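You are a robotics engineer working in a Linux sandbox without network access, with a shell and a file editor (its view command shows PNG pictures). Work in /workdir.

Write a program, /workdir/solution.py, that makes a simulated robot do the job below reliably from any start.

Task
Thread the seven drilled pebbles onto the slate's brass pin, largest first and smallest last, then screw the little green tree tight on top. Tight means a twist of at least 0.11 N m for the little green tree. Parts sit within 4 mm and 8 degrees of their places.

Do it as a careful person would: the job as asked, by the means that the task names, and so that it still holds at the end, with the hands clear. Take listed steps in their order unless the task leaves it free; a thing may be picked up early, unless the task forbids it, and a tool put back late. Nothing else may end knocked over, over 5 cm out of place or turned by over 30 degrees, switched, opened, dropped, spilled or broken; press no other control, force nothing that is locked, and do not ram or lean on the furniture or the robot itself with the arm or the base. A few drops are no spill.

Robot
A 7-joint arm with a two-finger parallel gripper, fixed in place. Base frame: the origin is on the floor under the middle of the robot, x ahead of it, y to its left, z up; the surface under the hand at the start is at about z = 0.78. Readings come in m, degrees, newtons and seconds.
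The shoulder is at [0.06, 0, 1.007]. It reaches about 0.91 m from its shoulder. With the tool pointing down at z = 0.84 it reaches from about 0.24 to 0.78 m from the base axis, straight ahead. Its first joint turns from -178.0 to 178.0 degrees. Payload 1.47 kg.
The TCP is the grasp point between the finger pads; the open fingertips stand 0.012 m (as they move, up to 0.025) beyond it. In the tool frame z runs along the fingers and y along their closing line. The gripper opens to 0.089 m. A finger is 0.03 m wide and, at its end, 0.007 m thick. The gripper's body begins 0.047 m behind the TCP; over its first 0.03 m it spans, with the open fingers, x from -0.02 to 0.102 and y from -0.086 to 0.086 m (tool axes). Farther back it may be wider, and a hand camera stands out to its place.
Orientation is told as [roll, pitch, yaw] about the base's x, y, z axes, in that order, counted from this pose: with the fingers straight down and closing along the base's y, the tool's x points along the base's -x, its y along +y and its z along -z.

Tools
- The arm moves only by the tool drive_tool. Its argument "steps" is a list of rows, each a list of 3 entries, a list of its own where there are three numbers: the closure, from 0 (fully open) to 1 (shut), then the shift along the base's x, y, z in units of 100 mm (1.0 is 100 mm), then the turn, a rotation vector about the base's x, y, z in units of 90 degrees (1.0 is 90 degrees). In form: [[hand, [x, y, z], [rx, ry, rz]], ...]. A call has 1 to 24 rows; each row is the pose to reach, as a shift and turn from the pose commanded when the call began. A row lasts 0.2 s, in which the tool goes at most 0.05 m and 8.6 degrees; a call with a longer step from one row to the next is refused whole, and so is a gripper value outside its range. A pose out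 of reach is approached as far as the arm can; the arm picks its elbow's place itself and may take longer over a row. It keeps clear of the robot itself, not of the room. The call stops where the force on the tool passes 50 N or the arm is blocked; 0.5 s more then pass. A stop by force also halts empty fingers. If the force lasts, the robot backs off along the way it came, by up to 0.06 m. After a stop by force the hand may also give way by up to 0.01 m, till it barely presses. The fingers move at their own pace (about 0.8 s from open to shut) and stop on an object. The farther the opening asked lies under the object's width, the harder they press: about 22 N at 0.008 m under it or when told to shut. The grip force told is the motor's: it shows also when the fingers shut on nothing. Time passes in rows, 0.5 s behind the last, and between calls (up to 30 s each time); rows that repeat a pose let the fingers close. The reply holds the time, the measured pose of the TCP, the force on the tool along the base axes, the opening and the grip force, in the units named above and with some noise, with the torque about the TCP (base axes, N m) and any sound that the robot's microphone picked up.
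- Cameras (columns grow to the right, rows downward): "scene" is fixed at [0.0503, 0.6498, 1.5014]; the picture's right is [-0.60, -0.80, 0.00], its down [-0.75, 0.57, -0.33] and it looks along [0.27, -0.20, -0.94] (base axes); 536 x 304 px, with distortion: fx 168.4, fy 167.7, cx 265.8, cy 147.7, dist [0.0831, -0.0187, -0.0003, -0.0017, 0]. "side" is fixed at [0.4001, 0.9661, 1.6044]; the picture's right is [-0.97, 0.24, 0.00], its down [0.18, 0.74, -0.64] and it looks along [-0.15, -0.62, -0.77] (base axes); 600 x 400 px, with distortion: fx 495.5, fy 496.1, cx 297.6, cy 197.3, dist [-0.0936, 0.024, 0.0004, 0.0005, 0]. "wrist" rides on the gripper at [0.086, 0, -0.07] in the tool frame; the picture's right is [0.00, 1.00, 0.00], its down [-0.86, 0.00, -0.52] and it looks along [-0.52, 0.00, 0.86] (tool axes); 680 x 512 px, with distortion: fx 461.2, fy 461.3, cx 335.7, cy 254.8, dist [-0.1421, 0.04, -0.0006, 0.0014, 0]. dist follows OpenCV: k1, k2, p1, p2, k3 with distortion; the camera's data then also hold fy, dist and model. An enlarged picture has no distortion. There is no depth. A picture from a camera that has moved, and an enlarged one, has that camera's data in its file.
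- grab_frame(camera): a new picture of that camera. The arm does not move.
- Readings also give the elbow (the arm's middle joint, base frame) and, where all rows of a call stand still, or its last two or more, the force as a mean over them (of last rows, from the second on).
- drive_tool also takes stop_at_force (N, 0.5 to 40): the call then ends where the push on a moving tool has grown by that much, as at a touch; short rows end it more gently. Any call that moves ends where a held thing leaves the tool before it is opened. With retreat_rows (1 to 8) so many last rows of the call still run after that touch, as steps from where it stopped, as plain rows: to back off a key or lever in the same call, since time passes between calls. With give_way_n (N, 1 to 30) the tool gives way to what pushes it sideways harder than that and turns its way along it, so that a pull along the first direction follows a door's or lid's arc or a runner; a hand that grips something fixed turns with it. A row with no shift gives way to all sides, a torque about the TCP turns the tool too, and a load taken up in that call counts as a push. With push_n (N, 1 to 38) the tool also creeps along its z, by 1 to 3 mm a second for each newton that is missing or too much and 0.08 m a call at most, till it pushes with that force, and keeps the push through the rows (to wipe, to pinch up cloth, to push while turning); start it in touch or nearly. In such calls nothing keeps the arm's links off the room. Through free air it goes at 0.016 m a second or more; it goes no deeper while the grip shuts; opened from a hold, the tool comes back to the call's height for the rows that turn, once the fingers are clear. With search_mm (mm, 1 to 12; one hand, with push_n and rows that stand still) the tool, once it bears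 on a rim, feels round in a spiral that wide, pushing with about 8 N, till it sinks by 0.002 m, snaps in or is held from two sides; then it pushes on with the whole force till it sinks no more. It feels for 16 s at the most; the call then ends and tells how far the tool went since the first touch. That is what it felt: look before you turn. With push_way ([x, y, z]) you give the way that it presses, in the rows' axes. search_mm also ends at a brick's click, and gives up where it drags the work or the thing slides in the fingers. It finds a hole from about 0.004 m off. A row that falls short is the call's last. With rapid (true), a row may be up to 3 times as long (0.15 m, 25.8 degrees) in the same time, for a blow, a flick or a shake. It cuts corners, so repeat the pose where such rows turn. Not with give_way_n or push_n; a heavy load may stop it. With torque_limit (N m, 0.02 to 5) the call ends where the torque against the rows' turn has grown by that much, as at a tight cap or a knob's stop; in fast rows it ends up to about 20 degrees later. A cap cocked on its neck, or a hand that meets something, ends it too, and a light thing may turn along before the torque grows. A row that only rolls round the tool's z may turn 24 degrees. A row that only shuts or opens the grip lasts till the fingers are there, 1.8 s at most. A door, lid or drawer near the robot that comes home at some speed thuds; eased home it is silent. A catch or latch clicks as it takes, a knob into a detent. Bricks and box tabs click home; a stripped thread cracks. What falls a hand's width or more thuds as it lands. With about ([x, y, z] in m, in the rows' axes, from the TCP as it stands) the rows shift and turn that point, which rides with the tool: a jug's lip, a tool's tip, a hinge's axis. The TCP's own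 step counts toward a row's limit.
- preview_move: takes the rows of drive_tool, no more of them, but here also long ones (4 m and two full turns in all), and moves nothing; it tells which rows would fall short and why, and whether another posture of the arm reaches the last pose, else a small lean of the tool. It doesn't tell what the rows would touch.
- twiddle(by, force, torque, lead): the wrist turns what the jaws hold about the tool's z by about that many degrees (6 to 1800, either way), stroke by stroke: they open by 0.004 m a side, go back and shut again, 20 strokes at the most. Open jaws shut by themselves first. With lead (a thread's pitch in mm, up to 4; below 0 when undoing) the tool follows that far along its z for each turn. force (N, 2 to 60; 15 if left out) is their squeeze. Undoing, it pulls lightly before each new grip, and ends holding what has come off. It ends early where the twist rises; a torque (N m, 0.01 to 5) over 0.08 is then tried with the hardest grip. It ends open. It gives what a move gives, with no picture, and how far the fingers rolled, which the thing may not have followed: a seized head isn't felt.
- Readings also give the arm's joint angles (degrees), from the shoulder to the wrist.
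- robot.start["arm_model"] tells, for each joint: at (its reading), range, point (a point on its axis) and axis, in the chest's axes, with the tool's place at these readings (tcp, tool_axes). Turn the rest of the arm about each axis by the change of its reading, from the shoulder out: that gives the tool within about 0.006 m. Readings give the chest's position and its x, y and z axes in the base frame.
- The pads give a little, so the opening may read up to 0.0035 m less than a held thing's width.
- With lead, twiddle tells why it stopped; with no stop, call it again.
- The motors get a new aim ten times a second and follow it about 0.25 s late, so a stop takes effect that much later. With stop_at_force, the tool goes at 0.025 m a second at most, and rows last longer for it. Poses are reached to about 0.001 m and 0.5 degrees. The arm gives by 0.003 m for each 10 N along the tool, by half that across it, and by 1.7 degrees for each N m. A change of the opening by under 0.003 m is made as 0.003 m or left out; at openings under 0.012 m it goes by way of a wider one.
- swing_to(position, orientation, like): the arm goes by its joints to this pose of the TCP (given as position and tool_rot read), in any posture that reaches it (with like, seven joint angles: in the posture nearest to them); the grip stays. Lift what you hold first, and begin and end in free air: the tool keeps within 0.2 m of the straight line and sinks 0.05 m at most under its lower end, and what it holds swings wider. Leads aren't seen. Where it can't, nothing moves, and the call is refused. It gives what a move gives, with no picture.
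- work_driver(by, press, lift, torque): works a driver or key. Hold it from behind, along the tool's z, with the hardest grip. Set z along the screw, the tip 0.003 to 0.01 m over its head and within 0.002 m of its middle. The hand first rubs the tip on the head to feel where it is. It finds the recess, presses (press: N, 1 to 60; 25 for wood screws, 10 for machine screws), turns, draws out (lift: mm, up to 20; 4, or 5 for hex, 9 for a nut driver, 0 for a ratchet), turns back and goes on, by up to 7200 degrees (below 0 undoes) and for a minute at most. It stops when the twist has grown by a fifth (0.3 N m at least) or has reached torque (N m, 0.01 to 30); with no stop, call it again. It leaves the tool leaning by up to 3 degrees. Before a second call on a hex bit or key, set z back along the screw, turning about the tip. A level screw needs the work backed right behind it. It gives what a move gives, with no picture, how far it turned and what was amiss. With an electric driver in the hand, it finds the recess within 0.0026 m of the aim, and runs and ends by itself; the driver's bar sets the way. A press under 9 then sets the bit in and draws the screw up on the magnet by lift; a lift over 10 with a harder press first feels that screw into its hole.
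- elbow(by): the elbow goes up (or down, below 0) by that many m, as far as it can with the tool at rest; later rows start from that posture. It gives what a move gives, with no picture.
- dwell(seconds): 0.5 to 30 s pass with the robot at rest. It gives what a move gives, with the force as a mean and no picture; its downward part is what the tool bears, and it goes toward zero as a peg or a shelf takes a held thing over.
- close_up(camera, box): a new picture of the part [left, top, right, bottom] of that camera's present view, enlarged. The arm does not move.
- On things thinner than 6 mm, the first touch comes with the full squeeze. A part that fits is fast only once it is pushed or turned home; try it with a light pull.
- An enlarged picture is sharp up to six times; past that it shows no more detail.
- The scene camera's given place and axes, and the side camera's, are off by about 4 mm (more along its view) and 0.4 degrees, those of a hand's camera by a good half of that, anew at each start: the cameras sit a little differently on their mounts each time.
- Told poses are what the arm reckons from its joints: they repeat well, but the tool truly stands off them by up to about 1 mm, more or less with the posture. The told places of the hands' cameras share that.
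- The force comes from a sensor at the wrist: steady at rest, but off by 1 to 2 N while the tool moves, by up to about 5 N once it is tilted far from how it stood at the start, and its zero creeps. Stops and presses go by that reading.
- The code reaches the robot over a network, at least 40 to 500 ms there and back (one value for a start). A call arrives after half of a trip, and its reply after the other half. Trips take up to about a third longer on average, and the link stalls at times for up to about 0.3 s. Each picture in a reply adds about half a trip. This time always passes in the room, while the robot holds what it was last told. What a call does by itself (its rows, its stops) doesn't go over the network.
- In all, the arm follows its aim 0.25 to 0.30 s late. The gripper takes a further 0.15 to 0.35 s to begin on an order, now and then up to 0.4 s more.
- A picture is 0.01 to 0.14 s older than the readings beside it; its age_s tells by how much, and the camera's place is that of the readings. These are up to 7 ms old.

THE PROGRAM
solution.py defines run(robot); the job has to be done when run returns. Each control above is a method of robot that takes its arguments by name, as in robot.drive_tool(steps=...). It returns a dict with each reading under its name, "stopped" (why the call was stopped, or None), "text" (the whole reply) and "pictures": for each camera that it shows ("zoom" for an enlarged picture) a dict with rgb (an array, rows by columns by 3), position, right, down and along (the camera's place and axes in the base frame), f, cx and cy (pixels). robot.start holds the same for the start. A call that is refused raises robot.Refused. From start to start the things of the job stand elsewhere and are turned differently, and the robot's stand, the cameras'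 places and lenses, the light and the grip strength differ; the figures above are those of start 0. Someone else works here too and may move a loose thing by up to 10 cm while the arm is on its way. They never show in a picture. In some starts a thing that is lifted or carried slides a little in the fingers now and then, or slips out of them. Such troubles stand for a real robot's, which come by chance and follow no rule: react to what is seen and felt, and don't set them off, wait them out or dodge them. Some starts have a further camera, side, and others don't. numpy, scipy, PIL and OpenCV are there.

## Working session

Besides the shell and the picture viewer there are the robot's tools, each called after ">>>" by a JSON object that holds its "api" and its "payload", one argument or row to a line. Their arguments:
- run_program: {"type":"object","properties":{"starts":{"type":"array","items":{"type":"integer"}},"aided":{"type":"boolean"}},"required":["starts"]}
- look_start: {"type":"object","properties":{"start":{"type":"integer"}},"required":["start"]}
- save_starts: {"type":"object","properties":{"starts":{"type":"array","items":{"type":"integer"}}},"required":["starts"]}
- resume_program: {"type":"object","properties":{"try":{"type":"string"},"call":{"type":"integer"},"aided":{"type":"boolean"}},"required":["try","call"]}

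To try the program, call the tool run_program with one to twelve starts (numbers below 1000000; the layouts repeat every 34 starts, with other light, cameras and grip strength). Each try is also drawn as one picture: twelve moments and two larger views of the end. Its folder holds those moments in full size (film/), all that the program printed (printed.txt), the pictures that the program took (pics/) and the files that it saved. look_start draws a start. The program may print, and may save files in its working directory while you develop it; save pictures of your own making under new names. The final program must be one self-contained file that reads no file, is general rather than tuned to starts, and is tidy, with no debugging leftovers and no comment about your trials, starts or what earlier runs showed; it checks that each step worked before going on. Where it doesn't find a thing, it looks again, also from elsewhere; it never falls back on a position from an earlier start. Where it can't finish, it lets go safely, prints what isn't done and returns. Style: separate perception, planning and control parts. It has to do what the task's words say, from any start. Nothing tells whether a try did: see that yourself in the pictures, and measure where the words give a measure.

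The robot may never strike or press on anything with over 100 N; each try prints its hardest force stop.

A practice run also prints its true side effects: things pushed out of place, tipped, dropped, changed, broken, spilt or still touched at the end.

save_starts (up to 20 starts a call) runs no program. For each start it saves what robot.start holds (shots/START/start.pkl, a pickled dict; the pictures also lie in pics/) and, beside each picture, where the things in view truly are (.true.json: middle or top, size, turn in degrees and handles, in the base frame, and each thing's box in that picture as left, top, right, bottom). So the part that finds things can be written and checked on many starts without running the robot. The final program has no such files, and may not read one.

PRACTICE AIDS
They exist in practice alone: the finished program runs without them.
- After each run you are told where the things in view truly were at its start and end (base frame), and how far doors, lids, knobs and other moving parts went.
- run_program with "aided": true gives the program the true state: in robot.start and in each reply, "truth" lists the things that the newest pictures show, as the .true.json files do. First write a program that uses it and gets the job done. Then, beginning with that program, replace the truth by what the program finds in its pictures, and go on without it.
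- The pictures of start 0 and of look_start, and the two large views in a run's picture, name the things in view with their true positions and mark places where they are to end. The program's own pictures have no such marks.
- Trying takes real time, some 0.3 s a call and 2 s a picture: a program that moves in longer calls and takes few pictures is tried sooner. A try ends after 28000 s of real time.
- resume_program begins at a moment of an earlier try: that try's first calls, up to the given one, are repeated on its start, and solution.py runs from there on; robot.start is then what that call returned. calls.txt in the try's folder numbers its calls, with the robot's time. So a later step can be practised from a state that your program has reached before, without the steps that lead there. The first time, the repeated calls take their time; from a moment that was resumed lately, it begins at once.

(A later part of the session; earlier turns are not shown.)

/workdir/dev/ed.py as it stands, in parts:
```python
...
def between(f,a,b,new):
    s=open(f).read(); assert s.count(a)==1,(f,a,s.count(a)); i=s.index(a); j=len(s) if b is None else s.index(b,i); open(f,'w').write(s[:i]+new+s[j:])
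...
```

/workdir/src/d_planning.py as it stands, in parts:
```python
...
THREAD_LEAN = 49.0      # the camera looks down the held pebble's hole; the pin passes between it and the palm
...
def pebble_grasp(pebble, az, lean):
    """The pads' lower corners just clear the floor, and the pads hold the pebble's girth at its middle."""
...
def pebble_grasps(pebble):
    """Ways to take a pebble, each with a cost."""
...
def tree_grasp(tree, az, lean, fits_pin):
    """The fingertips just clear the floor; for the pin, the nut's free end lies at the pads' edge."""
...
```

```bash
cd /workdir && sed -n 270,530p src/f_job.py
```

```text
            thing, grasp = seen, grasp.following(thing, seen)
        arm.go(grasp.pose.at(grasp.pose.tcp[2] + 0.05), step=0.01)
        arm.go(grasp.pose, step=0.005, stop_at_force=4)
        arm.jaws(grasp.width - 0.009)
        if abs(arm.opening - grasp.width) > 0.005:
            raise Trouble("the jaws didn't close on it")
        del self.scene.loose[thing.name]
        arm.held = grasp
        arm.set_jaws(0.0)
        if grasp.way_out is not None:
            arm.held = replace(grasp, pose=grasp.pose.shifted(grasp.way_out))
            arm.go(arm.tcp + 0.004 * UP)
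            arm.go(arm.tcp + grasp.way_out, step=0.005, stop_at_force=4)
        return thing

    def free_hand(self):
        """Sets what the hand holds down on a free place, else where it lay, and loosens the jaws."""
        arm, grasp = self.arm, self.arm.held
        if grasp:
            self.rise()
            pose, posture = self.planner.set_down(grasp, arm.joints)
            if pose is None:
                pose, posture = grasp.pose, grasp.joints
            self.travel(pose.at(self.planner.travel_height(pose)), posture)
            arm.move(pose.tcp - 0.001 * UP, step=0.005, stop_at_force=5)
            self.scene.last_seen[self.scene.wanted()[0]] = pose.tcp
        if arm.reading["grip_force"] > 3:
            self.let_go()

    def let_go(self):
        self.arm.held = None
        self.arm.jaws(self.arm.opening + JAW_ROOM)

    # -------- onto the pin

    def carry_to_pin(self, bottom, lean, landing, past):
        """Carries the held thing beside the pin and measures the pin there.

        bottom is the thing's underside and past a point next to it, both in the tool frame.
        """
        self.rise()
        pose, posture = self.planner.over_pin(bottom, lean, landing, self.arm.held.opening, self.arm.joints)
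        if pose is None:
            raise Trouble("the pin is out of reach")
        self.travel(self.planner.sighting(pose.at(self.planner.travel_height(pose)), self.camera.mount, past), posture)
        self.arm.feel()
        self.sight_pin()

    def slide_down(self, bottom, landing):
        """Lowers the held thing, easing off where it rubs sideways; gives the height at which it stops."""
        arm, stalls = self.arm, 0
        free_force = arm.feel()
        for _ in range(40):
            before = arm.point(bottom)[2]
            depth = self.scene.pin[2] - before
            drop = min(0.008 if depth < 0.022 else 0.035, before - landing + 0.006)
            force = 3.5 + (2.5 * stalls if depth > 0.009 else 0)
            stopped = not arm.move(arm.tcp - drop * UP, step=0.002 if depth < 0.022 else 0.005, rest=2,
                                   stop_at_force=force)
            height, push = arm.point(bottom)[2], arm.force - free_force
            dbg('   slide depth %.1f to land %.1f' % (1000 * (self.scene.pin[2] - height), 1000 * (height - landing)), push)
            stalls = stalls + 1 if stopped and before - height < 0.001 else 0
            if stalls == (3 if depth > 0.009 else 1) or height < landing + (0.002 if stopped else -0.004):
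                break
            sideways = np.hypot(*push[:2])
            if sideways > 0.9:
                arm.go(arm.tcp + 0.0005 * at_height(push, 0) / sideways)
        return height

    def thread(self, kind):
        """Puts a pebble onto the stack; one that got lost may have fallen down the pin already."""
        scene = self.scene
        lost = kind.name in scene.last_seen and kind.name not in scene.loose
        if not (lost and self.is_threaded(kind)):
            self.lower_onto_pin(self.take(kind.name))
            self.let_go()
            self.rise()
            self.arm.jaws(FULL_OPENING)
            if self.uppermost(kind) not in (kind, None):
                raise Trouble("the pebble doesn't lie on the stack")
        scene.stacked.append(kind)

    def is_threaded(self, kind):
        """Whether a look down the pin shows this pebble on top of the stack."""
        if not self.look_down_on(self.scene.pin, self.scene.pin[2] + 0.16):
            return False
        self.sight_pin(0.012)
        return self.uppermost(kind) is kind

    def uppermost(self, expected):
        """The kind of pebble that the camera, over the pin, sees on top of the stack; None if it sees none."""
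        level = self.scene.level()
        view = self.camera.close_up(at_height(self.scene.pin, level), 0.055)
        pebble = match_outline(view, at_height(self.scene.pin, level + expected.height), level)
        dbg('   on the stack', expected.name, pebble and (pebble.kind.name, round(pebble.score, 2)))
        return pebble and pebble.kind

    def lower_onto_pin(self, pebble):
        """Takes the held pebble down the pin, till it lies on the stack."""
        arm, kind, landing = self.arm, pebble.kind, self.scene.level()
        bottom = arm.offset(at_height(pebble.place, BENCH_Z)) * [1, 0, 1]
        front = (kind.extent(arm.pose.az - pebble.yaw) / 2 + 0.012) * heading(arm.pose.az) + kind.height / 2 * UP
        front = arm.axes.T @ front
        for _ in range(3):
            self.carry_to_pin(bottom, THREAD_LEAN, landing, bottom + front)
            bottom = self.line_up(bottom)
            if abs(self.slide_down(bottom, landing) - landing - 0.002) < 0.010:
                return
            dbg('!! not down')
        raise Trouble("the pebble doesn't go down the pin")

    def line_up(self, bottom):
        """Holds the hole's lower end just over the pin, and gives where in the hand a look down it shows it."""
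        arm, pin = self.arm, self.scene.pin
        for look in range(5):
            view = self.camera.close_up(arm.point(bottom), 0.024)
            seen = find_hole(view, arm.point(bottom))
            if seen is None:
                break
            bottom, before = view.in_hand(seen), bottom
            dbg('   hole shift %.1f off pin' % (1000 * np.linalg.norm(bottom - before)), (arm.point(bottom) - pin)[:2] * 1000)
            if look > 0 and np.linalg.norm(bottom - before) < 0.0013:
                return bottom
            arm.bring(bottom, at_height(pin, arm.point(bottom)[2]))
            arm.bring(bottom, pin + 0.013 * UP, step=0.005)
        raise Trouble("the held pebble's hole isn't to be seen")

    # -------- the tree

    def fit_tree(self):
        if not self.scene.tree_on_pin:
            self.seat_tree()
        self.screw_tree()

    def seat_tree(self):
        """Turns the tree upright and stands its nut on the pin's end."""
        arm, scene = self.arm, self.scene
        tree = self.take(TREE)
        base = arm.offset(tree.along(-NUT_LENGTH / 2)) * [1, 0, 1]
        lean = arm.pose.lean + 90 - TREE_SLOPE
        back = -tool_axes(0, lean).T @ heading(0)
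        self.carry_to_pin(base, lean, scene.pin[2] - NUT_ENTRY, base + (NUT_RADIUS + 0.007) * back)
        way = heading(arm.pose.az)
        for along in (0, 0, 0.0015, -0.0015, 0.003, -0.003):
            view = self.camera.close_up(arm.point(base), 0.025)
            seen = find_held_nut(view, arm.point(base), arm.pose.az)
            if seen is None:
                raise Trouble("the held nut isn't to be seen")
            base = view.in_hand(seen) * [1, 0, 1]
            arm.bring(base, at_height(scene.pin, arm.point(base)[2]) + along * way)
            height = self.slide_down(base, scene.pin[2] - NUT_ENTRY - 0.003)
            if self.feels_caught(way):
                break
            base = base + (scene.pin[2] - height) * arm.axes.T @ UP     # it stood on the pin's tip
            arm.go(arm.tcp + 0.012 * UP)
        else:
            raise Trouble("the nut didn't go onto the pin")
        arm.held = None
        arm.jaws(2 * CROWN_RADIUS + JAW_ROOM)
        scene.tree_on_pin = True
        arm.go(arm.tcp - 0.06 * way, step=0.02)

    def feels_caught(self, way):
        """Whether the held nut, lifted a little, meets the pin to both sides; if so it is left in the middle."""
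        arm = self.arm
        arm.go(arm.tcp + 0.002 * UP)
        start, free_force, ends = arm.tcp, arm.feel(), []
        for side in (1, -1):
            stopped = not arm.move(start + side * 0.003 * way, step=0.0005, rest=2, stop_at_force=2)
            push = -side * (arm.force - free_force) @ way
            dbg('   probe', side, stopped, round(push, 1), (arm.measured()[0] - start) @ way * 1000)
            if not stopped and push < 1.2:
                return False
            ends.append(arm.tcp)
        arm.go(np.mean(ends, axis=0))
        arm.move(arm.tcp - 0.002 * UP, step=0.0005, stop_at_force=2)
        return True

    def screw_tree(self):
        """Turns the tree by its crown, stroke by stroke, till it is tight."""
        arm, scene = self.arm, self.scene
        plan = self.planner.strokes(scene.pin[2] - NUT_ENTRY + NUT_LENGTH / 2 + CROWN_AT - 0.002)
        if plan is None:
            raise GiveUp("the tree's crown is out of reach")
        pose, posture, sweep = plan
        dbg('   strokes lean', pose.lean, sweep)
        self.travel(pose.at(self.planner.travel_height(pose)), posture)
        if not shows_crown(self.camera.close_up(pose.tcp, 0.05), pose.tcp):
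            scene.tree_on_pin = False
            scene.last_seen[TREE] = scene.pin
            raise Trouble("the tree doesn't stand on the pin")
        arm.set_jaws(ROUND_CROWN + 0.01)
        arm.go(pose, step=0.005, stop_at_force=4)
        seated = False
        for _ in range(MOST_TURN // sweep):
            if seated:
                self.tight, seated = self.tighten(pose, sweep)
            else:
                self.grip_crown()
                seated = not arm.move(Pose(pose.tcp - 0.0004 * UP, pose.az - sweep, pose.lean), torque_limit=0.09)
            arm.jaws(ROUND_CROWN)
            arm.move(pose)
            if self.tight:
                return
        raise GiveUp("the tree doesn't come tight")

    def grip_crown(self):
        self.arm.jaws(0.0)
        if abs(self.arm.opening - 2 * CROWN_RADIUS) > 0.006:
            raise Trouble("the jaws didn't close on the crown")

    def tighten(self, pose, sweep):
        """One stroke in small steps, bearing down so that the slate stays; gives (tight, seated)."""
        arm = self.arm
        free_twist = arm.twist(5)
        self.grip_crown()
        pressed = pose.tcp - 0.004 * UP
        arm.go(pressed)
        for turn in range(8, sweep + 1, 8):
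            arm.go(Pose(pressed, pose.az - turn, pose.lean), turn=4)
            twist = arm.twist(3) - free_twist
            dbg('   twist %.3f turn %.0f' % (twist, turn), arm.force)
            if twist > TIGHT:
                return True, True
        return False, twist > 0.03

    def withdraw(self):
        """Puts down what the hand holds, if need be right where it is, and leaves the hand high over all things."""
        for attempt in range(4):
            try:
                if self.arm.held and attempt >= 2:
                    self.arm.move(at_height(self.arm.tcp, BENCH_Z), step=0.005, stop_at_force=4)
                    self.let_go()
                self.free_hand()
                self.rise()
                self.swing_through(self.planner.hub(self.arm.tcp))
                return
            except (Trouble, self.robot.Refused) as trouble:
                print(f"While withdrawing, {trouble}.")


def run(robot):
    """Does the job, or as much of it as can be done, and leaves the hand clear."""
    job = Job(robot)
    try:
        job.do()
        print("Done: the pebbles are on the pin and the tree is tight.")
    except Exception as reason:     # whatever stops the job, the hand has to let go safely
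        dbg_raise(reason)
        missing = ", ".join(job.scene.wanted()) or "nothing"
        print(f"Not done, as {reason}. Not on the pin: {missing}. The tree is not screwed tight.")
    job.withdraw()
    dbg_end(job)
```

```bash
cd /workdir && cp -r src src_034pre && python3 - <<'EOF'
exec(open('/workdir/dev/ed.py').read())
between(D, 'def pebble_grasps(pebble):', 'def tree_grasp(', '''def pebble_grasps(pebble):
    """Ways to take a pebble, each with a cost; only at the threading lean can it go straight onto the pin."""
    turns = (0, 180, 90, 270) if pebble.kind.length < 0.08 else (0, 180)
    for (lean, cost), turn in product(((THREAD_LEAN, 0), (25, 5), (12, 5), (0, 5), (-10, 5.3), (-20, 5.5)), turns):
        skews = (0, -8, 8) if lean == THREAD_LEAN else (0, -12, 12, -26, 26)
        for skew in (0,) if turn % 180 else skews:
            yield cost + 1.5 * bool(turn % 180) + abs(skew) / 13, pebble_grasp(pebble, pebble.yaw + turn + skew, lean)


''')
EOF
cat dev/ed.py; sed -n 85,103p src/d_planning.py; dev/build.sh; time python3 dev/t_plan.py
```

```text
def sub(f,a,b):
    s=open(f).read(); assert s.count(a)==1,(f,a,s.count(a)); open(f,'w').write(s.replace(a,b))
def between(f,a,b,new):
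    s=open(f).read(); assert s.count(a)==1,(f,a,s.count(a)); i=s.index(a); j=len(s) if b is None else s.index(b,i); open(f,'w').write(s[:i]+new+s[j:])
A,G,P,D,C,J=['/workdir/src/'+n+'.py' for n in 'a_facts b_geometry c_perception d_planning e_control f_job'.split()]
    pose = pose_with(np.array([-0.015 * side, 0, fingertip(width) - 0.0005]), corner, az, lean)
    return Grasp(pose, width, lean == THREAD_LEAN)


def pebble_grasps(pebble):
    """Ways to take a pebble, each with a cost; only at the threading lean can it go straight onto the pin."""
    turns = (0, 180, 90, 270) if pebble.kind.length < 0.08 else (0, 180)
    for (lean, cost), turn in product(((THREAD_LEAN, 0), (25, 5), (12, 5), (0, 5), (-10, 5.3), (-20, 5.5)), turns):
        skews = (0, -8, 8) if lean == THREAD_LEAN else (0, -12, 12, -26, 26)
        for skew in (0,) if turn % 180 else skews:
            yield cost + 1.5 * bool(turn % 180) + abs(skew) / 13, pebble_grasp(pebble, pebble.yaw + turn + skew, lean)


def tree_grasp(tree, az, lean, fits_pin):
    """The fingertips just clear the floor; for the pin, the nut's free end lies at the pads' edge."""
    x, slope = -0.0085 if fits_pin else 0.0, np.radians(lean)
    deepest = 0.015 * abs(np.sin(slope)) + fingertip(2 * NUT_RADIUS) * np.cos(slope)
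    under_tcp = BENCH_Z + 0.0008 + deepest - tree.nut[2]
    nut = np.array([x, 0, (x * np.sin(slope) + under_tcp) / np.cos(slope)])
1825 solution.py
0 | fix
1 | fix
2 | fix
3 | fix
4 | fix | tree:-150/-15 FETCH gap 9
5 | fix
7 | fix | black:-143/-10 FETCH gap 15
9 | fix
10 | fix
11 | fix
12 | fix | pin grey gap 17 | pin red gap 17 | pin white gap 17 | pin green gap 18
13 | fix
14 | fix | black:-133/-20 FETCH gap 16
17 | fix | green:-18/12 FETCH gap 22
20 | fix
21 | fix
24 | fix
25 | fix | tree:-155/-30 FETCH gap 25
26 | fix
28 | fix
32 | fix | tree:-72/30 FETCH gap 29
real	0m34.199s
user	0m33.827s
sys	0m0.560s
```

>>> {"api": "run_program", "payload": {
  "starts": [354,364,366,367,368,369,370,371,373,347,372,393]
}}

```text
start 354: the program ran to its end; ended at 724 s after 374 calls; force stops 0; side effects: none; picture: runs/034_start354/film.png
truly, at the start (base frame, m): slate cairn base middle [0.288, 0.443, 0.857], turned -29.0 degrees; grey drilled pebble middle [0.528, 0.229, 0.789], turned -100.0 degrees; red drilled pebble middle [0.132, 0.564, 0.789], turned 27.0 degrees; white drilled pebble middle [0.204, 0.695, 0.789], turned 81.0 degrees; green drilled pebble middle [0.368, 0.239, 0.788], turned 117.0 degrees; black drilled pebble middle [0.339, 0.545, 0.788], turned 135.0 degrees; yellow drilled pebble middle [0.411, 0.29, 0.788], turned 141.0 degrees; blue drilled pebble middle [0.263, 0.606, 0.788], turned -154.0 degrees; little green tree middle [0.047, 0.47, 0.799], turned -11.0 degrees; coiler crank middle [0.384, 0.613, 0.899], turned to 0.0 degrees (shut 0.0, open 360.0)
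truly, at the end (base frame, m): slate cairn base middle [0.288, 0.443, 0.857], turned -30.0 degrees; grey drilled pebble middle [0.287, 0.442, 0.813], turned -53.0 degrees; red drilled pebble middle [0.286, 0.443, 0.831], turned 3.0 degrees; white drilled pebble middle [0.287, 0.442, 0.849], turned 1.0 degrees; green drilled pebble middle [0.287, 0.442, 0.867], turned 130.0 degrees; black drilled pebble middle [0.286, 0.442, 0.884], turned 123.0 degrees; yellow drilled pebble middle [0.287, 0.442, 0.9], turned 125.0 degrees; blue drilled pebble middle [0.286, 0.442, 0.916], turned 177.0 degrees; little green tree middle [0.286, 0.442, 0.959], turned -162.0 degrees; coiler crank middle [0.384, 0.613, 0.899], turned to 0.0 degrees (shut 0.0, open 360.0); coiler reel middle [0.373, 0.727, 0.82], turned to 0.0 degrees (shut 0.0, open 360.0); bead dish middle [0.53, 0.601, 0.806], turned -45.0 degrees
truly, parts that move: coiler crank turns from 0 (shut) to 360 (open) degrees: 0 at the start, 0 to 0 on the way, 0 at the end; coiler reel turns from 0 (shut) to 360 (open) degrees: 0 at the start, 0 to 0 on the way, 0 at the end; start key of the curing cabinet slides from 0 (shut) to 2 (open) mm: -0 at the start, -0 to -0 on the way, -0 at the end; turntable switch slides from 0 (shut) to 16 (open) mm: 0 at the start, 0 to 0 on the way, 0 at the end; curing cabinet door turns from 0 (shut) to 100 (open) degrees: 0 at the start, 0 to 0 on the way, 0 at the end; bead scale tare button slides from 0 (shut) to 2 (open) mm: -0 at the start, -0 to -0 on the way, -0 at the end
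Done: the pebbles are on the pin and the tree is tight.

start 364: the program ran to its end; ended at 738 s after 370 calls; force stops 0; side effects: none; picture: runs/034_start364/film.png
truly, at the start (base frame, m): slate cairn base middle [0.416, 0.59, 0.857], turned 66.0 degrees; grey drilled pebble middle [0.557, 0.371, 0.789], turned 144.0 degrees; red drilled pebble middle [0.202, 0.732, 0.789], turned 0.0 degrees; white drilled pebble middle [0.133, 0.662, 0.789], turned 53.0 degrees; green drilled pebble middle [0.455, 0.245, 0.788], turned 20.0 degrees; black drilled pebble middle [0.364, 0.428, 0.788], turned 70.0 degrees; yellow drilled pebble middle [0.18, 0.555, 0.788], turned -29.0 degrees; blue drilled pebble middle [0.225, 0.644, 0.788], turned 47.0 degrees; little green tree middle [0.265, 0.473, 0.799], turned 21.0 degrees
truly, at the end (base frame, m): slate cairn base middle [0.416, 0.59, 0.857], turned 65.0 degrees; grey drilled pebble middle [0.416, 0.589, 0.813], turned 173.0 degrees; red drilled pebble middle [0.417, 0.588, 0.831], turned 3.0 degrees; white drilled pebble middle [0.417, 0.588, 0.849], turned 26.0 degrees; green drilled pebble middle [0.418, 0.588, 0.867], turned 95.0 degrees; black drilled pebble middle [0.417, 0.589, 0.884], turned 14.0 degrees; yellow drilled pebble middle [0.418, 0.588, 0.9], turned -12.0 degrees; blue drilled pebble middle [0.418, 0.588, 0.916], turned 22.0 degrees; little green tree middle [0.417, 0.588, 0.959], turned -125.0 degrees; coiler crank middle [0.49, 0.648, 0.899], turned to 0.0 degrees (shut 0.0, open 360.0)
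truly, parts that move: coiler crank turns from 0 (shut) to 360 (open) degrees: 0 at the start, 0 to 0 on the way, 0 at the end; coiler reel turns from 0 (shut) to 360 (open) degrees: 0 at the start, 0 to 0 on the way, 0 at the end; turntable switch slides from 0 (shut) to 16 (open) mm: 0 at the start, 0 to 0 on the way, 0 at the end; start key of the curing cabinet slides from 0 (shut) to 2 (open) mm: -0 at the start, -0 to -0 on the way, -0 at the end; bead scale tare button slides from 0 (shut) to 2 (open) mm: -0 at the start, -0 to -0 on the way, -0 at the end; curing cabinet door turns from 0 (shut) to 100 (open) degrees: 0 at the start, 0 to 0 on the way, 0 at the end
Done: the pebbles are on the pin and the tree is tight.

start 366: the program ran to its end; ended at 663 s after 373 calls; force stops 0; side effects: none; picture: runs/034_start366/film.png
truly, at the start (base frame, m): slate cairn base middle [0.456, 0.562, 0.857], turned -129.0 degrees; grey drilled pebble middle [0.448, 0.292, 0.789], turned -100.0 degrees; red drilled pebble middle [0.241, 0.536, 0.789], turned 134.0 degrees; white drilled pebble middle [0.081, 0.695, 0.789], turned 76.0 degrees; green drilled pebble middle [0.337, 0.493, 0.788], turned 41.0 degrees; black drilled pebble middle [0.572, 0.432, 0.788], turned 12.0 degrees; yellow drilled pebble middle [0.327, 0.378, 0.788], turned 61.0 degrees; blue drilled pebble middle [0.223, 0.735, 0.788], turned 19.0 degrees; little green tree middle [0.595, 0.262, 0.799], turned 4.0 degrees
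truly, at the end (base frame, m): slate cairn base middle [0.457, 0.562, 0.857], turned -129.0 degrees; grey drilled pebble middle [0.456, 0.564, 0.813], turned -161.0 degrees; red drilled pebble middle [0.456, 0.564, 0.831], turned 4.0 degrees; white drilled pebble middle [0.457, 0.564, 0.849], turned -2.0 degrees; green drilled pebble middle [0.455, 0.564, 0.867], turned 6.0 degrees; black drilled pebble middle [0.456, 0.564, 0.884], turned 2.0 degrees; yellow drilled pebble middle [0.456, 0.563, 0.9], turned -1.0 degrees; blue drilled pebble middle [0.456, 0.563, 0.916], turned -16.0 degrees; little green tree middle [0.456, 0.564, 0.959], turned -147.0 degrees; coiler crank middle [0.454, 0.684, 0.899], turned to 0.0 degrees (shut 0.0, open 360.0)
truly, parts that move: coiler crank turns from 0 (shut) to 360 (open) degrees: 0 at the start, 0 to 0 on the way, 0 at the end; bead scale tare button slides from 0 (shut) to 2 (open) mm: -0 at the start, -0 to -0 on the way, -0 at the end; coiler reel turns from 0 (shut) to 360 (open) degrees: 0 at the start, 0 to 0 on the way, 0 at the end; turntable switch slides from 0 (shut) to 16 (open) mm: 0 at the start, 0 to 0 on the way, 0 at the end; curing cabinet door turns from 0 (shut) to 100 (open) degrees: 0 at the start, 0 to 0 on the way, 0 at the end; start key of the curing cabinet slides from 0 (shut) to 2 (open) mm: -0 at the start, -0 to -0 on the way, -0 at the end
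Done: the pebbles are on the pin and the tree is tight.

start 367: the program ran to its end; ended at 675 s after 366 calls; force stops 0; side effects: none; picture: runs/034_start367/film.png
truly, at the start (base frame, m): slate cairn base middle [0.438, 0.379, 0.857], turned -39.0 degrees; grey drilled pebble middle [0.603, 0.304, 0.789], turned 36.0 degrees; red drilled pebble middle [0.344, 0.509, 0.789], turned 130.0 degrees; white drilled pebble middle [0.172, 0.634, 0.789], turned -81.0 degrees; green drilled pebble middle [0.344, 0.256, 0.788], turned 158.0 degrees; black drilled pebble middle [0.262, 0.467, 0.788], turned -72.0 degrees; yellow drilled pebble middle [0.313, 0.622, 0.788], turned -158.0 degrees; blue drilled pebble middle [0.174, 0.489, 0.788], turned 23.0 degrees; little green tree middle [0.492, 0.17, 0.799], turned -55.0 degrees; coiler crank middle [0.49, 0.578, 0.899], turned to 0.0 degrees (shut 0.0, open 360.0)
truly, at the end (base frame, m): slate cairn base middle [0.438, 0.379, 0.857], turned -39.0 degrees; grey drilled pebble middle [0.437, 0.379, 0.813], turned 110.0 degrees; red drilled pebble middle [0.437, 0.377, 0.831], turned 158.0 degrees; white drilled pebble middle [0.437, 0.377, 0.849], turned -70.0 degrees; green drilled pebble middle [0.438, 0.377, 0.867], turned 162.0 degrees; black drilled pebble middle [0.437, 0.378, 0.884], turned -68.0 degrees; yellow drilled pebble middle [0.437, 0.378, 0.9], turned 158.0 degrees; blue drilled pebble middle [0.437, 0.377, 0.916], turned -21.0 degrees; little green tree middle [0.437, 0.378, 0.959], turned -131.0 degrees; coiler crank middle [0.49, 0.578, 0.899], turned to 0.0 degrees (shut 0.0, open 360.0); bead dish middle [0.636, 0.566, 0.806], turned -45.0 degrees; coiler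 reel middle [0.479, 0.691, 0.82], turned to 0.0 degrees (shut 0.0, open 360.0); pliers middle [0.734, 0.427, 0.788], turned 45.0 degrees
truly, parts that move: coiler crank turns from 0 (shut) to 360 (open) degrees: 0 at the start, 0 to 0 on the way, 0 at the end; bead scale tare button slides from 0 (shut) to 2 (open) mm: -0 at the start, -0 to -0 on the way, -0 at the end; coiler reel turns from 0 (shut) to 360 (open) degrees: 0 at the start, 0 to 0 on the way, 0 at the end; turntable switch slides from 0 (shut) to 16 (open) mm: 0 at the start, 0 to 0 on the way, 0 at the end; curing cabinet door turns from 0 (shut) to 100 (open) degrees: 0 at the start, 0 to 0 on the way, 0 at the end
Done: the pebbles are on the pin and the tree is tight.

start 368: the program ran to its end; ended at 748 s after 378 calls; force stops 0; side effects: none; picture: runs/034_start368/film.png
truly, at the start (base frame, m): slate cairn base middle [0.292, 0.521, 0.857], turned -142.0 degrees; grey drilled pebble middle [0.292, 0.333, 0.789], turned 28.0 degrees; red drilled pebble middle [0.006, 0.648, 0.789], turned 30.0 degrees; white drilled pebble middle [0.147, 0.703, 0.789], turned -46.0 degrees; green drilled pebble middle [0.533, 0.341, 0.788], turned -180.0 degrees; black drilled pebble middle [0.208, 0.627, 0.788], turned -127.0 degrees; yellow drilled pebble middle [0.163, 0.485, 0.788], turned -164.0 degrees; blue drilled pebble middle [0.077, 0.55, 0.788], turned -63.0 degrees; little green tree middle [0.437, 0.463, 0.799], turned 108.0 degrees
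truly, at the end (base frame, m): slate cairn base middle [0.292, 0.521, 0.857], turned -143.0 degrees; grey drilled pebble middle [0.291, 0.524, 0.813], turned 129.0 degrees; red drilled pebble middle [0.29, 0.524, 0.831], turned 41.0 degrees; white drilled pebble middle [0.291, 0.524, 0.849], turned -60.0 degrees; green drilled pebble middle [0.291, 0.523, 0.867], turned -179.0 degrees; black drilled pebble middle [0.29, 0.523, 0.884], turned -180.0 degrees; yellow drilled pebble middle [0.291, 0.523, 0.9], turned 176.0 degrees; blue drilled pebble middle [0.291, 0.524, 0.916], turned -50.0 degrees; little green tree middle [0.292, 0.523, 0.959], turned 81.0 degrees; coiler crank middle [0.384, 0.684, 0.899], turned to 0.0 degrees (shut 0.0, open 360.0)
truly, parts that move: coiler crank turns from 0 (shut) to 360 (open) degrees: 0 at the start, 0 to 0 on the way, 0 at the end; coiler reel turns from 0 (shut) to 360 (open) degrees: 0 at the start, 0 to 0 on the way, 0 at the end; turntable switch slides from 0 (shut) to 16 (open) mm: 0 at the start, 0 to 0 on the way, 0 at the end; curing cabinet door turns from 0 (shut) to 100 (open) degrees: 0 at the start, 0 to 0 on the way, 0 at the end; bead scale tare button slides from 0 (shut) to 2 (open) mm: -0 at the start, -0 to -0 on the way, -0 at the end
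Done: the pebbles are on the pin and the tree is tight.

start 369: the program ran to its end; ended at 685 s after 388 calls; force stops 0; side effects: none; picture: runs/034_start369/film.png
truly, at the start (base frame, m): slate cairn base middle [0.299, 0.524, 0.857], turned -45.0 degrees; grey drilled pebble middle [0.337, 0.37, 0.789], turned -131.0 degrees; red drilled pebble middle [0.267, 0.691, 0.789], turned -22.0 degrees; white drilled pebble middle [0.12, 0.517, 0.789], turned 62.0 degrees; green drilled pebble middle [0.446, 0.358, 0.788], turned -45.0 degrees; black drilled pebble middle [0.441, 0.53, 0.788], turned 83.0 degrees; yellow drilled pebble middle [0.037, 0.733, 0.788], turned -133.0 degrees; blue drilled pebble middle [0.17, 0.646, 0.788], turned -75.0 degrees; little green tree middle [0.425, 0.254, 0.799], turned -161.0 degrees; tree pendant in its resin mould middle [0.636, 0.432, 0.786], turned -45.0 degrees; coiler crank middle [0.384, 0.684, 0.899], turned to 0.0 degrees (shut 0.0, open 360.0); pliers middle [0.628, 0.533, 0.788], turned 45.0 degrees
truly, at the end (base frame, m): slate cairn base middle [0.299, 0.524, 0.857], turned -45.0 degrees; grey drilled pebble middle [0.297, 0.523, 0.813], turned -50.0 degrees; red drilled pebble middle [0.298, 0.524, 0.831], turned -91.0 degrees; white drilled pebble middle [0.298, 0.523, 0.849], turned -1.0 degrees; green drilled pebble middle [0.297, 0.523, 0.867], turned -39.0 degrees; black drilled pebble middle [0.297, 0.523, 0.884], turned 135.0 degrees; yellow drilled pebble middle [0.297, 0.523, 0.9], turned -177.0 degrees; blue drilled pebble middle [0.297, 0.523, 0.916], turned -48.0 degrees; little green tree middle [0.297, 0.524, 0.959], turned -160.0 degrees; coiler crank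 middle [0.384, 0.684, 0.899], turned to 0.0 degrees (shut 0.0, open 360.0)
truly, parts that move: coiler crank turns from 0 (shut) to 360 (open) degrees: 0 at the start, 0 to 0 on the way, 0 at the end; bead scale tare button slides from 0 (shut) to 2 (open) mm: -0 at the start, -0 to -0 on the way, -0 at the end; coiler reel turns from 0 (shut) to 360 (open) degrees: 0 at the start, 0 to 0 on the way, 0 at the end; turntable switch slides from 0 (shut) to 16 (open) mm: 0 at the start, 0 to 0 on the way, 0 at the end; curing cabinet door turns from 0 (shut) to 100 (open) degrees: 0 at the start, 0 to 0 on the way, 0 at the end
Done: the pebbles are on the pin and the tree is tight.

start 370: the program ran to its end; ended at 706 s after 382 calls; force stops 0; side effects: none; picture: runs/034_start370/film.png
truly, at the start (base frame, m): slate cairn base middle [0.394, 0.457, 0.857], turned 0.0 degrees; grey drilled pebble middle [0.708, 0.318, 0.789], turned -43.0 degrees; red drilled pebble middle [0.486, 0.334, 0.789], turned 152.0 degrees; white drilled pebble middle [0.352, 0.623, 0.789], turned -71.0 degrees; green drilled pebble middle [0.591, 0.368, 0.788], turned 44.0 degrees; black drilled pebble middle [0.616, 0.475, 0.788], turned 151.0 degrees; yellow drilled pebble middle [0.236, 0.673, 0.788], turned 156.0 degrees; blue drilled pebble middle [0.253, 0.768, 0.788], turned 105.0 degrees; little green tree middle [0.227, 0.529, 0.799], turned 156.0 degrees; coiler crank middle [0.525, 0.684, 0.899], turned to 0.0 degrees (shut 0.0, open 360.0)
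truly, at the end (base frame, m): slate cairn base middle [0.394, 0.457, 0.857], turned -1.0 degrees; grey drilled pebble middle [0.394, 0.455, 0.813], turned -10.0 degrees; red drilled pebble middle [0.393, 0.455, 0.831], turned 118.0 degrees; white drilled pebble middle [0.393, 0.455, 0.849], turned -101.0 degrees; green drilled pebble middle [0.393, 0.455, 0.867], turned 117.0 degrees; black drilled pebble middle [0.393, 0.455, 0.884], turned -151.0 degrees; yellow drilled pebble middle [0.393, 0.456, 0.9], turned 122.0 degrees; blue drilled pebble middle [0.394, 0.455, 0.916], turned 117.0 degrees; little green tree middle [0.393, 0.455, 0.959], turned 81.0 degrees; coiler crank middle [0.525, 0.684, 0.899], turned to 0.0 degrees (shut 0.0, open 360.0)
truly, parts that move: coiler crank turns from 0 (shut) to 360 (open) degrees: 0 at the start, 0 to 0 on the way, 0 at the end; coiler reel turns from 0 (shut) to 360 (open) degrees: 0 at the start, 0 to 0 on the way, 0 at the end; turntable switch slides from 0 (shut) to 16 (open) mm: 0 at the start, 0 to 0 on the way, 0 at the end; bead scale tare button slides from 0 (shut) to 2 (open) mm: -0 at the start, -0 to -0 on the way, -0 at the end; curing cabinet door turns from 0 (shut) to 100 (open) degrees: 0 at the start, 0 to 0 on the way, 0 at the end; start key of the curing cabinet slides from 0 (shut) to 2 (open) mm: -0 at the start, -0 to -0 on the way, -0 at the end
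Done: the pebbles are on the pin and the tree is tight.

start 371: the program ran to its end; ended at 858 s after 456 calls; force stops 0; side effects: none; picture: runs/034_start371/film.png
truly, at the start (base frame, m): slate cairn base middle [0.407, 0.488, 0.857], turned 132.0 degrees; grey drilled pebble middle [0.374, 0.217, 0.789], turned 23.0 degrees; red drilled pebble middle [0.497, 0.397, 0.789], turned 37.0 degrees; white drilled pebble middle [0.221, 0.34, 0.789], turned -148.0 degrees; green drilled pebble middle [0.532, 0.236, 0.788], turned -145.0 degrees; black drilled pebble middle [0.46, 0.308, 0.788], turned -71.0 degrees; yellow drilled pebble middle [0.27, 0.401, 0.788], turned 110.0 degrees; blue drilled pebble middle [0.222, 0.579, 0.788], turned -26.0 degrees; little green tree middle [0.094, 0.563, 0.799], turned -157.0 degrees; coiler crank middle [0.419, 0.578, 0.899], turned to 0.0 degrees (shut 0.0, open 360.0)
truly, at the end (base frame, m): slate cairn base middle [0.406, 0.487, 0.857], turned 131.0 degrees; grey drilled pebble middle [0.409, 0.488, 0.813], turned 19.0 degrees; red drilled pebble middle [0.408, 0.487, 0.831], turned 91.0 degrees; white drilled pebble middle [0.407, 0.488, 0.849], turned -90.0 degrees; green drilled pebble middle [0.409, 0.487, 0.867], turned -160.0 degrees; black drilled pebble middle [0.408, 0.488, 0.884], turned 1.0 degrees; yellow drilled pebble middle [0.408, 0.489, 0.9], turned 116.0 degrees; blue drilled pebble middle [0.408, 0.488, 0.916], turned -58.0 degrees; little green tree middle [0.408, 0.488, 0.959], turned 76.0 degrees; coiler crank middle [0.419, 0.578, 0.899], turned to 0.0 degrees (shut 0.0, open 360.0); bead dish middle [0.566, 0.566, 0.806], turned -45.0 degrees; coiler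 reel middle [0.408, 0.691, 0.82], turned to 0.0 degrees (shut 0.0, open 360.0); pliers middle [0.664, 0.427, 0.788], turned 45.0 degrees
truly, parts that move: coiler crank turns from 0 (shut) to 360 (open) degrees: 0 at the start, 0 to 0 on the way, 0 at the end; coiler reel turns from 0 (shut) to 360 (open) degrees: 0 at the start, 0 to 0 on the way, 0 at the end; curing cabinet door turns from 0 (shut) to 100 (open) degrees: 0 at the start, 0 to 0 on the way, 0 at the end; curing time switch slides from 0 (shut) to 16 (open) mm: 0 at the start, 0 to 0 on the way, 0 at the end; turntable switch slides from 0 (shut) to 16 (open) mm: 0 at the start, 0 to 0 on the way, 0 at the end; bead scale tare button slides from 0 (shut) to 2 (open) mm: -0 at the start, -0 to -0 on the way, -0 at the end
Done: the pebbles are on the pin and the tree is tight.

start 373: the program ran to its end; ended at 753 s after 439 calls; force stops 0; side effects: none; picture: runs/034_start373/film.png
truly, at the start (base frame, m): slate cairn base middle [0.418, 0.584, 0.857], turned -52.0 degrees; grey drilled pebble middle [0.433, 0.386, 0.789], turned -56.0 degrees; red drilled pebble middle [0.307, 0.81, 0.789], turned 61.0 degrees; white drilled pebble middle [0.194, 0.695, 0.789], turned -24.0 degrees; green drilled pebble middle [0.553, 0.305, 0.788], turned 72.0 degrees; black drilled pebble middle [0.577, 0.419, 0.788], turned 92.0 degrees; yellow drilled pebble middle [0.263, 0.602, 0.788], turned 10.0 degrees; blue drilled pebble middle [0.118, 0.629, 0.788], turned -31.0 degrees; little green tree middle [0.279, 0.507, 0.799], turned 94.0 degrees
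truly, at the end (base frame, m): slate cairn base middle [0.419, 0.584, 0.857], turned -52.0 degrees; grey drilled pebble middle [0.418, 0.585, 0.813], turned -6.0 degrees; red drilled pebble middle [0.416, 0.585, 0.831], turned -6.0 degrees; white drilled pebble middle [0.417, 0.584, 0.849], turned -92.0 degrees; green drilled pebble middle [0.418, 0.585, 0.867], turned 172.0 degrees; black drilled pebble middle [0.417, 0.584, 0.884], turned 110.0 degrees; yellow drilled pebble middle [0.417, 0.584, 0.9], turned -11.0 degrees; blue drilled pebble middle [0.417, 0.583, 0.916], turned -63.0 degrees; little green tree middle [0.417, 0.584, 0.959], turned 94.0 degrees; coiler crank middle [0.49, 0.719, 0.899], turned to 0.0 degrees (shut 0.0, open 360.0)
truly, parts that move: coiler crank turns from 0 (shut) to 360 (open) degrees: 0 at the start, 0 to 0 on the way, 0 at the end; coiler reel turns from 0 (shut) to 360 (open) degrees: 0 at the start, 0 to 0 on the way, 0 at the end; turntable switch slides from 0 (shut) to 16 (open) mm: 0 at the start, 0 to 0 on the way, 0 at the end; start key of the curing cabinet slides from 0 (shut) to 2 (open) mm: -0 at the start, -0 to -0 on the way, -0 at the end; curing cabinet door turns from 0 (shut) to 100 (open) degrees: 0 at the start, 0 to 0 on the way, 0 at the end
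Done: the pebbles are on the pin and the tree is tight.

start 347: the program ran to its end; ended at 685 s after 392 calls; force stops 0; side effects: none; picture: runs/034_start347/film.png
truly, at the start (base frame, m): slate cairn base middle [0.334, 0.488, 0.857], turned -45.0 degrees; grey drilled pebble middle [0.45, 0.281, 0.789], turned -167.0 degrees; red drilled pebble middle [0.278, 0.635, 0.789], turned 73.0 degrees; white drilled pebble middle [0.169, 0.529, 0.789], turned -117.0 degrees; green drilled pebble middle [0.369, 0.342, 0.788], turned 42.0 degrees; black drilled pebble middle [0.414, 0.56, 0.788], turned 94.0 degrees; yellow drilled pebble middle [0.205, 0.43, 0.788], turned -17.0 degrees; blue drilled pebble middle [0.149, 0.638, 0.788], turned 3.0 degrees; little green tree middle [0.492, 0.471, 0.799], turned 77.0 degrees
truly, at the end (base frame, m): slate cairn base middle [0.334, 0.489, 0.857], turned -45.0 degrees; grey drilled pebble middle [0.333, 0.488, 0.813], turned -53.0 degrees; red drilled pebble middle [0.332, 0.488, 0.831], turned 125.0 degrees; white drilled pebble middle [0.332, 0.488, 0.849], turned -54.0 degrees; green drilled pebble middle [0.333, 0.488, 0.867], turned 126.0 degrees; black drilled pebble middle [0.332, 0.488, 0.884], turned 175.0 degrees; yellow drilled pebble middle [0.332, 0.487, 0.9], turned -9.0 degrees; blue drilled pebble middle [0.333, 0.487, 0.916], turned -10.0 degrees; little green tree middle [0.332, 0.488, 0.959], turned 79.0 degrees; coiler crank middle [0.419, 0.648, 0.899], turned to 0.0 degrees (shut 0.0, open 360.0); bead dish middle [0.566, 0.636, 0.806], turned -45.0 degrees; coiler reel middle [0.408, 0.762, 0.82], turned to 0.0 degrees (shut 0.0, open 360.0)
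truly, parts that move: coiler crank turns from 0 (shut) to 360 (open) degrees: 0 at the start, 0 to 0 on the way, 0 at the end; coiler reel turns from 0 (shut) to 360 (open) degrees: 0 at the start, 0 to 0 on the way, 0 at the end; turntable switch slides from 0 (shut) to 16 (open) mm: 0 at the start, 0 to 0 on the way, 0 at the end; bead scale tare button slides from 0 (shut) to 2 (open) mm: -0 at the start, -0 to -0 on the way, -0 at the end; curing cabinet door turns from 0 (shut) to 100 (open) degrees: 0 at the start, 0 to 0 on the way, 0 at the end; start key of the curing cabinet slides from 0 (shut) to 2 (open) mm: -0 at the start, -0 to -0 on the way, -0 at the end
Done: the pebbles are on the pin and the tree is tight.

start 372: the program ran to its end; ended at 720 s after 394 calls; force stops 0; side effects: none; picture: runs/034_start372/film.png
truly, at the start (base frame, m): slate cairn base middle [0.253, 0.486, 0.857], turned -48.0 degrees; grey drilled pebble middle [0.208, 0.345, 0.789], turned -135.0 degrees; red drilled pebble middle [0.163, 0.578, 0.789], turned 76.0 degrees; white drilled pebble middle [-0.047, 0.631, 0.789], turned -60.0 degrees; green drilled pebble middle [0.447, 0.348, 0.788], turned -11.0 degrees; black drilled pebble middle [0.411, 0.425, 0.788], turned 78.0 degrees; yellow drilled pebble middle [0.122, 0.388, 0.788], turned 159.0 degrees; blue drilled pebble middle [0.099, 0.668, 0.788], turned 27.0 degrees; little green tree middle [0.298, 0.587, 0.799], turned 146.0 degrees
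truly, at the end (base frame, m): slate cairn base middle [0.254, 0.487, 0.857], turned -48.0 degrees; grey drilled pebble middle [0.252, 0.486, 0.813], turned -47.0 degrees; red drilled pebble middle [0.252, 0.486, 0.831], turned 92.0 degrees; white drilled pebble middle [0.252, 0.486, 0.849], turned -47.0 degrees; green drilled pebble middle [0.252, 0.486, 0.867], turned -49.0 degrees; black drilled pebble middle [0.252, 0.486, 0.884], turned 136.0 degrees; yellow drilled pebble middle [0.252, 0.486, 0.9], turned 133.0 degrees; blue drilled pebble middle [0.252, 0.486, 0.916], turned 3.0 degrees; little green tree middle [0.252, 0.486, 0.959], turned 84.0 degrees; coiler crank middle [0.348, 0.649, 0.899], turned to 0.0 degrees (shut 0.0, open 360.0); coiler reel middle [0.337, 0.762, 0.82], turned to 0.0 degrees (shut 0.0, open 360.0); bead dish middle [0.495, 0.637, 0.806], turned -45.0 degrees
truly, parts that move: coiler crank turns from 0 (shut) to 360 (open) degrees: 0 at the start, 0 to 0 on the way, 0 at the end; coiler reel turns from 0 (shut) to 360 (open) degrees: 0 at the start, 0 to 0 on the way, 0 at the end; turntable switch slides from 0 (shut) to 16 (open) mm: 0 at the start, 0 to 0 on the way, 0 at the end; bead scale tare button slides from 0 (shut) to 2 (open) mm: -0 at the start, -0 to -0 on the way, -0 at the end; curing cabinet door turns from 0 (shut) to 100 (open) degrees: 0 at the start, 0 to 0 on the way, 0 at the end
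Done: the pebbles are on the pin and the tree is tight.

start 393: the program ran to its end; ended at 775 s after 381 calls; force stops 0; side effects: none; picture: runs/034_start393/film.png
truly, at the start (base frame, m): slate cairn base middle [0.13, 0.514, 0.857], turned -16.0 degrees; grey drilled pebble middle [0.344, 0.225, 0.789], turned -9.0 degrees; red drilled pebble middle [0.284, 0.385, 0.789], turned 100.0 degrees; white drilled pebble middle [0.017, 0.609, 0.789], turned -8.0 degrees; green drilled pebble middle [0.476, 0.294, 0.788], turned -134.0 degrees; black drilled pebble middle [0.45, 0.412, 0.788], turned -130.0 degrees; yellow drilled pebble middle [0.156, 0.689, 0.788], turned 88.0 degrees; blue drilled pebble middle [0.297, 0.559, 0.788], turned -154.0 degrees; little green tree middle [0.234, 0.297, 0.799], turned -51.0 degrees
truly, at the end (base frame, m): slate cairn base middle [0.13, 0.514, 0.857], turned -16.0 degrees; grey drilled pebble middle [0.129, 0.513, 0.813], turned 17.0 degrees; red drilled pebble middle [0.129, 0.513, 0.831], turned -169.0 degrees; white drilled pebble middle [0.129, 0.513, 0.849], turned -32.0 degrees; green drilled pebble middle [0.129, 0.512, 0.867], turned -155.0 degrees; black drilled pebble middle [0.129, 0.512, 0.884], turned -171.0 degrees; yellow drilled pebble middle [0.129, 0.513, 0.9], turned 104.0 degrees; blue drilled pebble middle [0.129, 0.513, 0.916], turned -124.0 degrees; little green tree middle [0.128, 0.513, 0.959], turned -131.0 degrees; coiler crank middle [0.384, 0.613, 0.899], turned to 0.0 degrees (shut 0.0, open 360.0); coiler reel middle [0.373, 0.727, 0.82], turned to 0.0 degrees (shut 0.0, open 360.0)
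truly, parts that move: coiler crank turns from 0 (shut) to 360 (open) degrees: 0 at the start, 0 to 0 on the way, 0 at the end; start key of the curing cabinet slides from 0 (shut) to 2 (open) mm: -0 at the start, -0 to -0 on the way, -0 at the end; coiler reel turns from 0 (shut) to 360 (open) degrees: 0 at the start, 0 to 0 on the way, 0 at the end; curing cabinet door turns from 0 (shut) to 100 (open) degrees: 0 at the start, 0 to 0 on the way, 0 at the end; curing time switch slides from 0 (shut) to 16 (open) mm: 0 at the start, 0 to 0 on the way, 0 at the end; turntable switch slides from 0 (shut) to 16 (open) mm: 0 at the start, 0 to 0 on the way, 0 at the end; bead scale tare button slides from 0 (shut) to 2 (open) mm: -0 at the start, -0 to -0 on the way, -0 at the end
Done: the pebbles are on the pin and the tree is tight.
```

```bash
cd /workdir && cp -r src src_034 && cat dev/sum.sh && dev/sum.sh 034 | cut -c1-220; for d in runs/034_start*; do echo $d $(grep twist $d/log.txt | tail -1 | cut -c1-80); done
```

```text
#!/bin/bash
# sum.sh NNN : the troubles of a batch
for d in /workdir/runs/$1_start*; do echo "--- $(basename $d) $(grep END $d/log.txt | cut -c1-80)"; awk '/^==/{step=$2" "$3} /^!!|SOUND/{print "   " step ": " (/SOUND/ ? "t " $2 " " substr($0,index($0,"SOUND")) : $0)} /hole shift/{if($3>1.5) print "   " step ": hole shift " $3} /after False/{print "   " step ": not seen on stack"}' $d/log.txt | cut -c1-150; done
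--- 034_start347 END [] True 685.0
   thread black: !! trouble: it has to be taken anew at a handier place
--- 034_start354 END [] True 723.5
--- 034_start364 END [] True 737.8
--- 034_start366 END [] True 663.1
--- 034_start367 END [] True 674.9
--- 034_start368 END [] True 747.9
   thread grey: !! refused 4
--- 034_start369 END [] True 684.6
   fit_tree : !! trouble: it slipped out of the fingers
--- 034_start370 END [] True 705.9
--- 034_start371 END [] True 857.7
   thread grey: !! trouble: it slipped out of the fingers
   thread grey: !! trouble: it has to be taken anew at a handier place
   thread grey: !! trouble: it slipped out of the fingers
   thread white: !! no route
   thread white: !! refused 4
   thread black: !! trouble: it slipped out of the fingers
--- 034_start372 END [] True 719.8
   thread grey: !! refused 4
   fit_tree : !! trouble: it has to be taken anew at a handier place
--- 034_start373 END [] True 753.5
   thread white: t 169.2 SOUND thud
   thread white: !! trouble: it slipped out of the fingers
   thread white: hole shift 2.6
   thread green: t 252.6 SOUND thud
   thread green: !! trouble: it slipped out of the fingers
   thread green: !! trouble: it has to be taken anew at a handier place
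   thread blue: hole shift 1.6
   fit_tree : !! no route
--- 034_start393 END [] True 774.6
   thread grey: hole shift 1.8
runs/034_start347 twist 0.181 turn 48 [-0.97 -2.07 6.04]
runs/034_start354 twist 0.181 turn 48 [ 0.41 -0.86 6.05]
runs/034_start364 twist 0.171 turn 40 [-0.87 -1.97 4.55]
runs/034_start366 twist 0.191 turn 24 [-0.26 -1.42 2.76]
runs/034_start367 twist 0.173 turn 32 [-2.35 -2.02 5.74]
runs/034_start368 twist 0.174 turn 48 [-0.95 -1.31 6.25]
runs/034_start369 twist 0.176 turn 48 [-0.68 -2.12 6.52]
runs/034_start370 twist 0.187 turn 48 [-1.31 -2.35 5.46]
runs/034_start371 twist 0.188 turn 64 [-0.36 -0.33 4.71]
runs/034_start372 twist 0.196 turn 48 [-1.23 -2.48 5.4 ]
runs/034_start373 twist 0.197 turn 40 [-0.28 -1.77 3.94]
runs/034_start393 twist 0.188 turn 48 [-0.3 -2.85 6.16]
```

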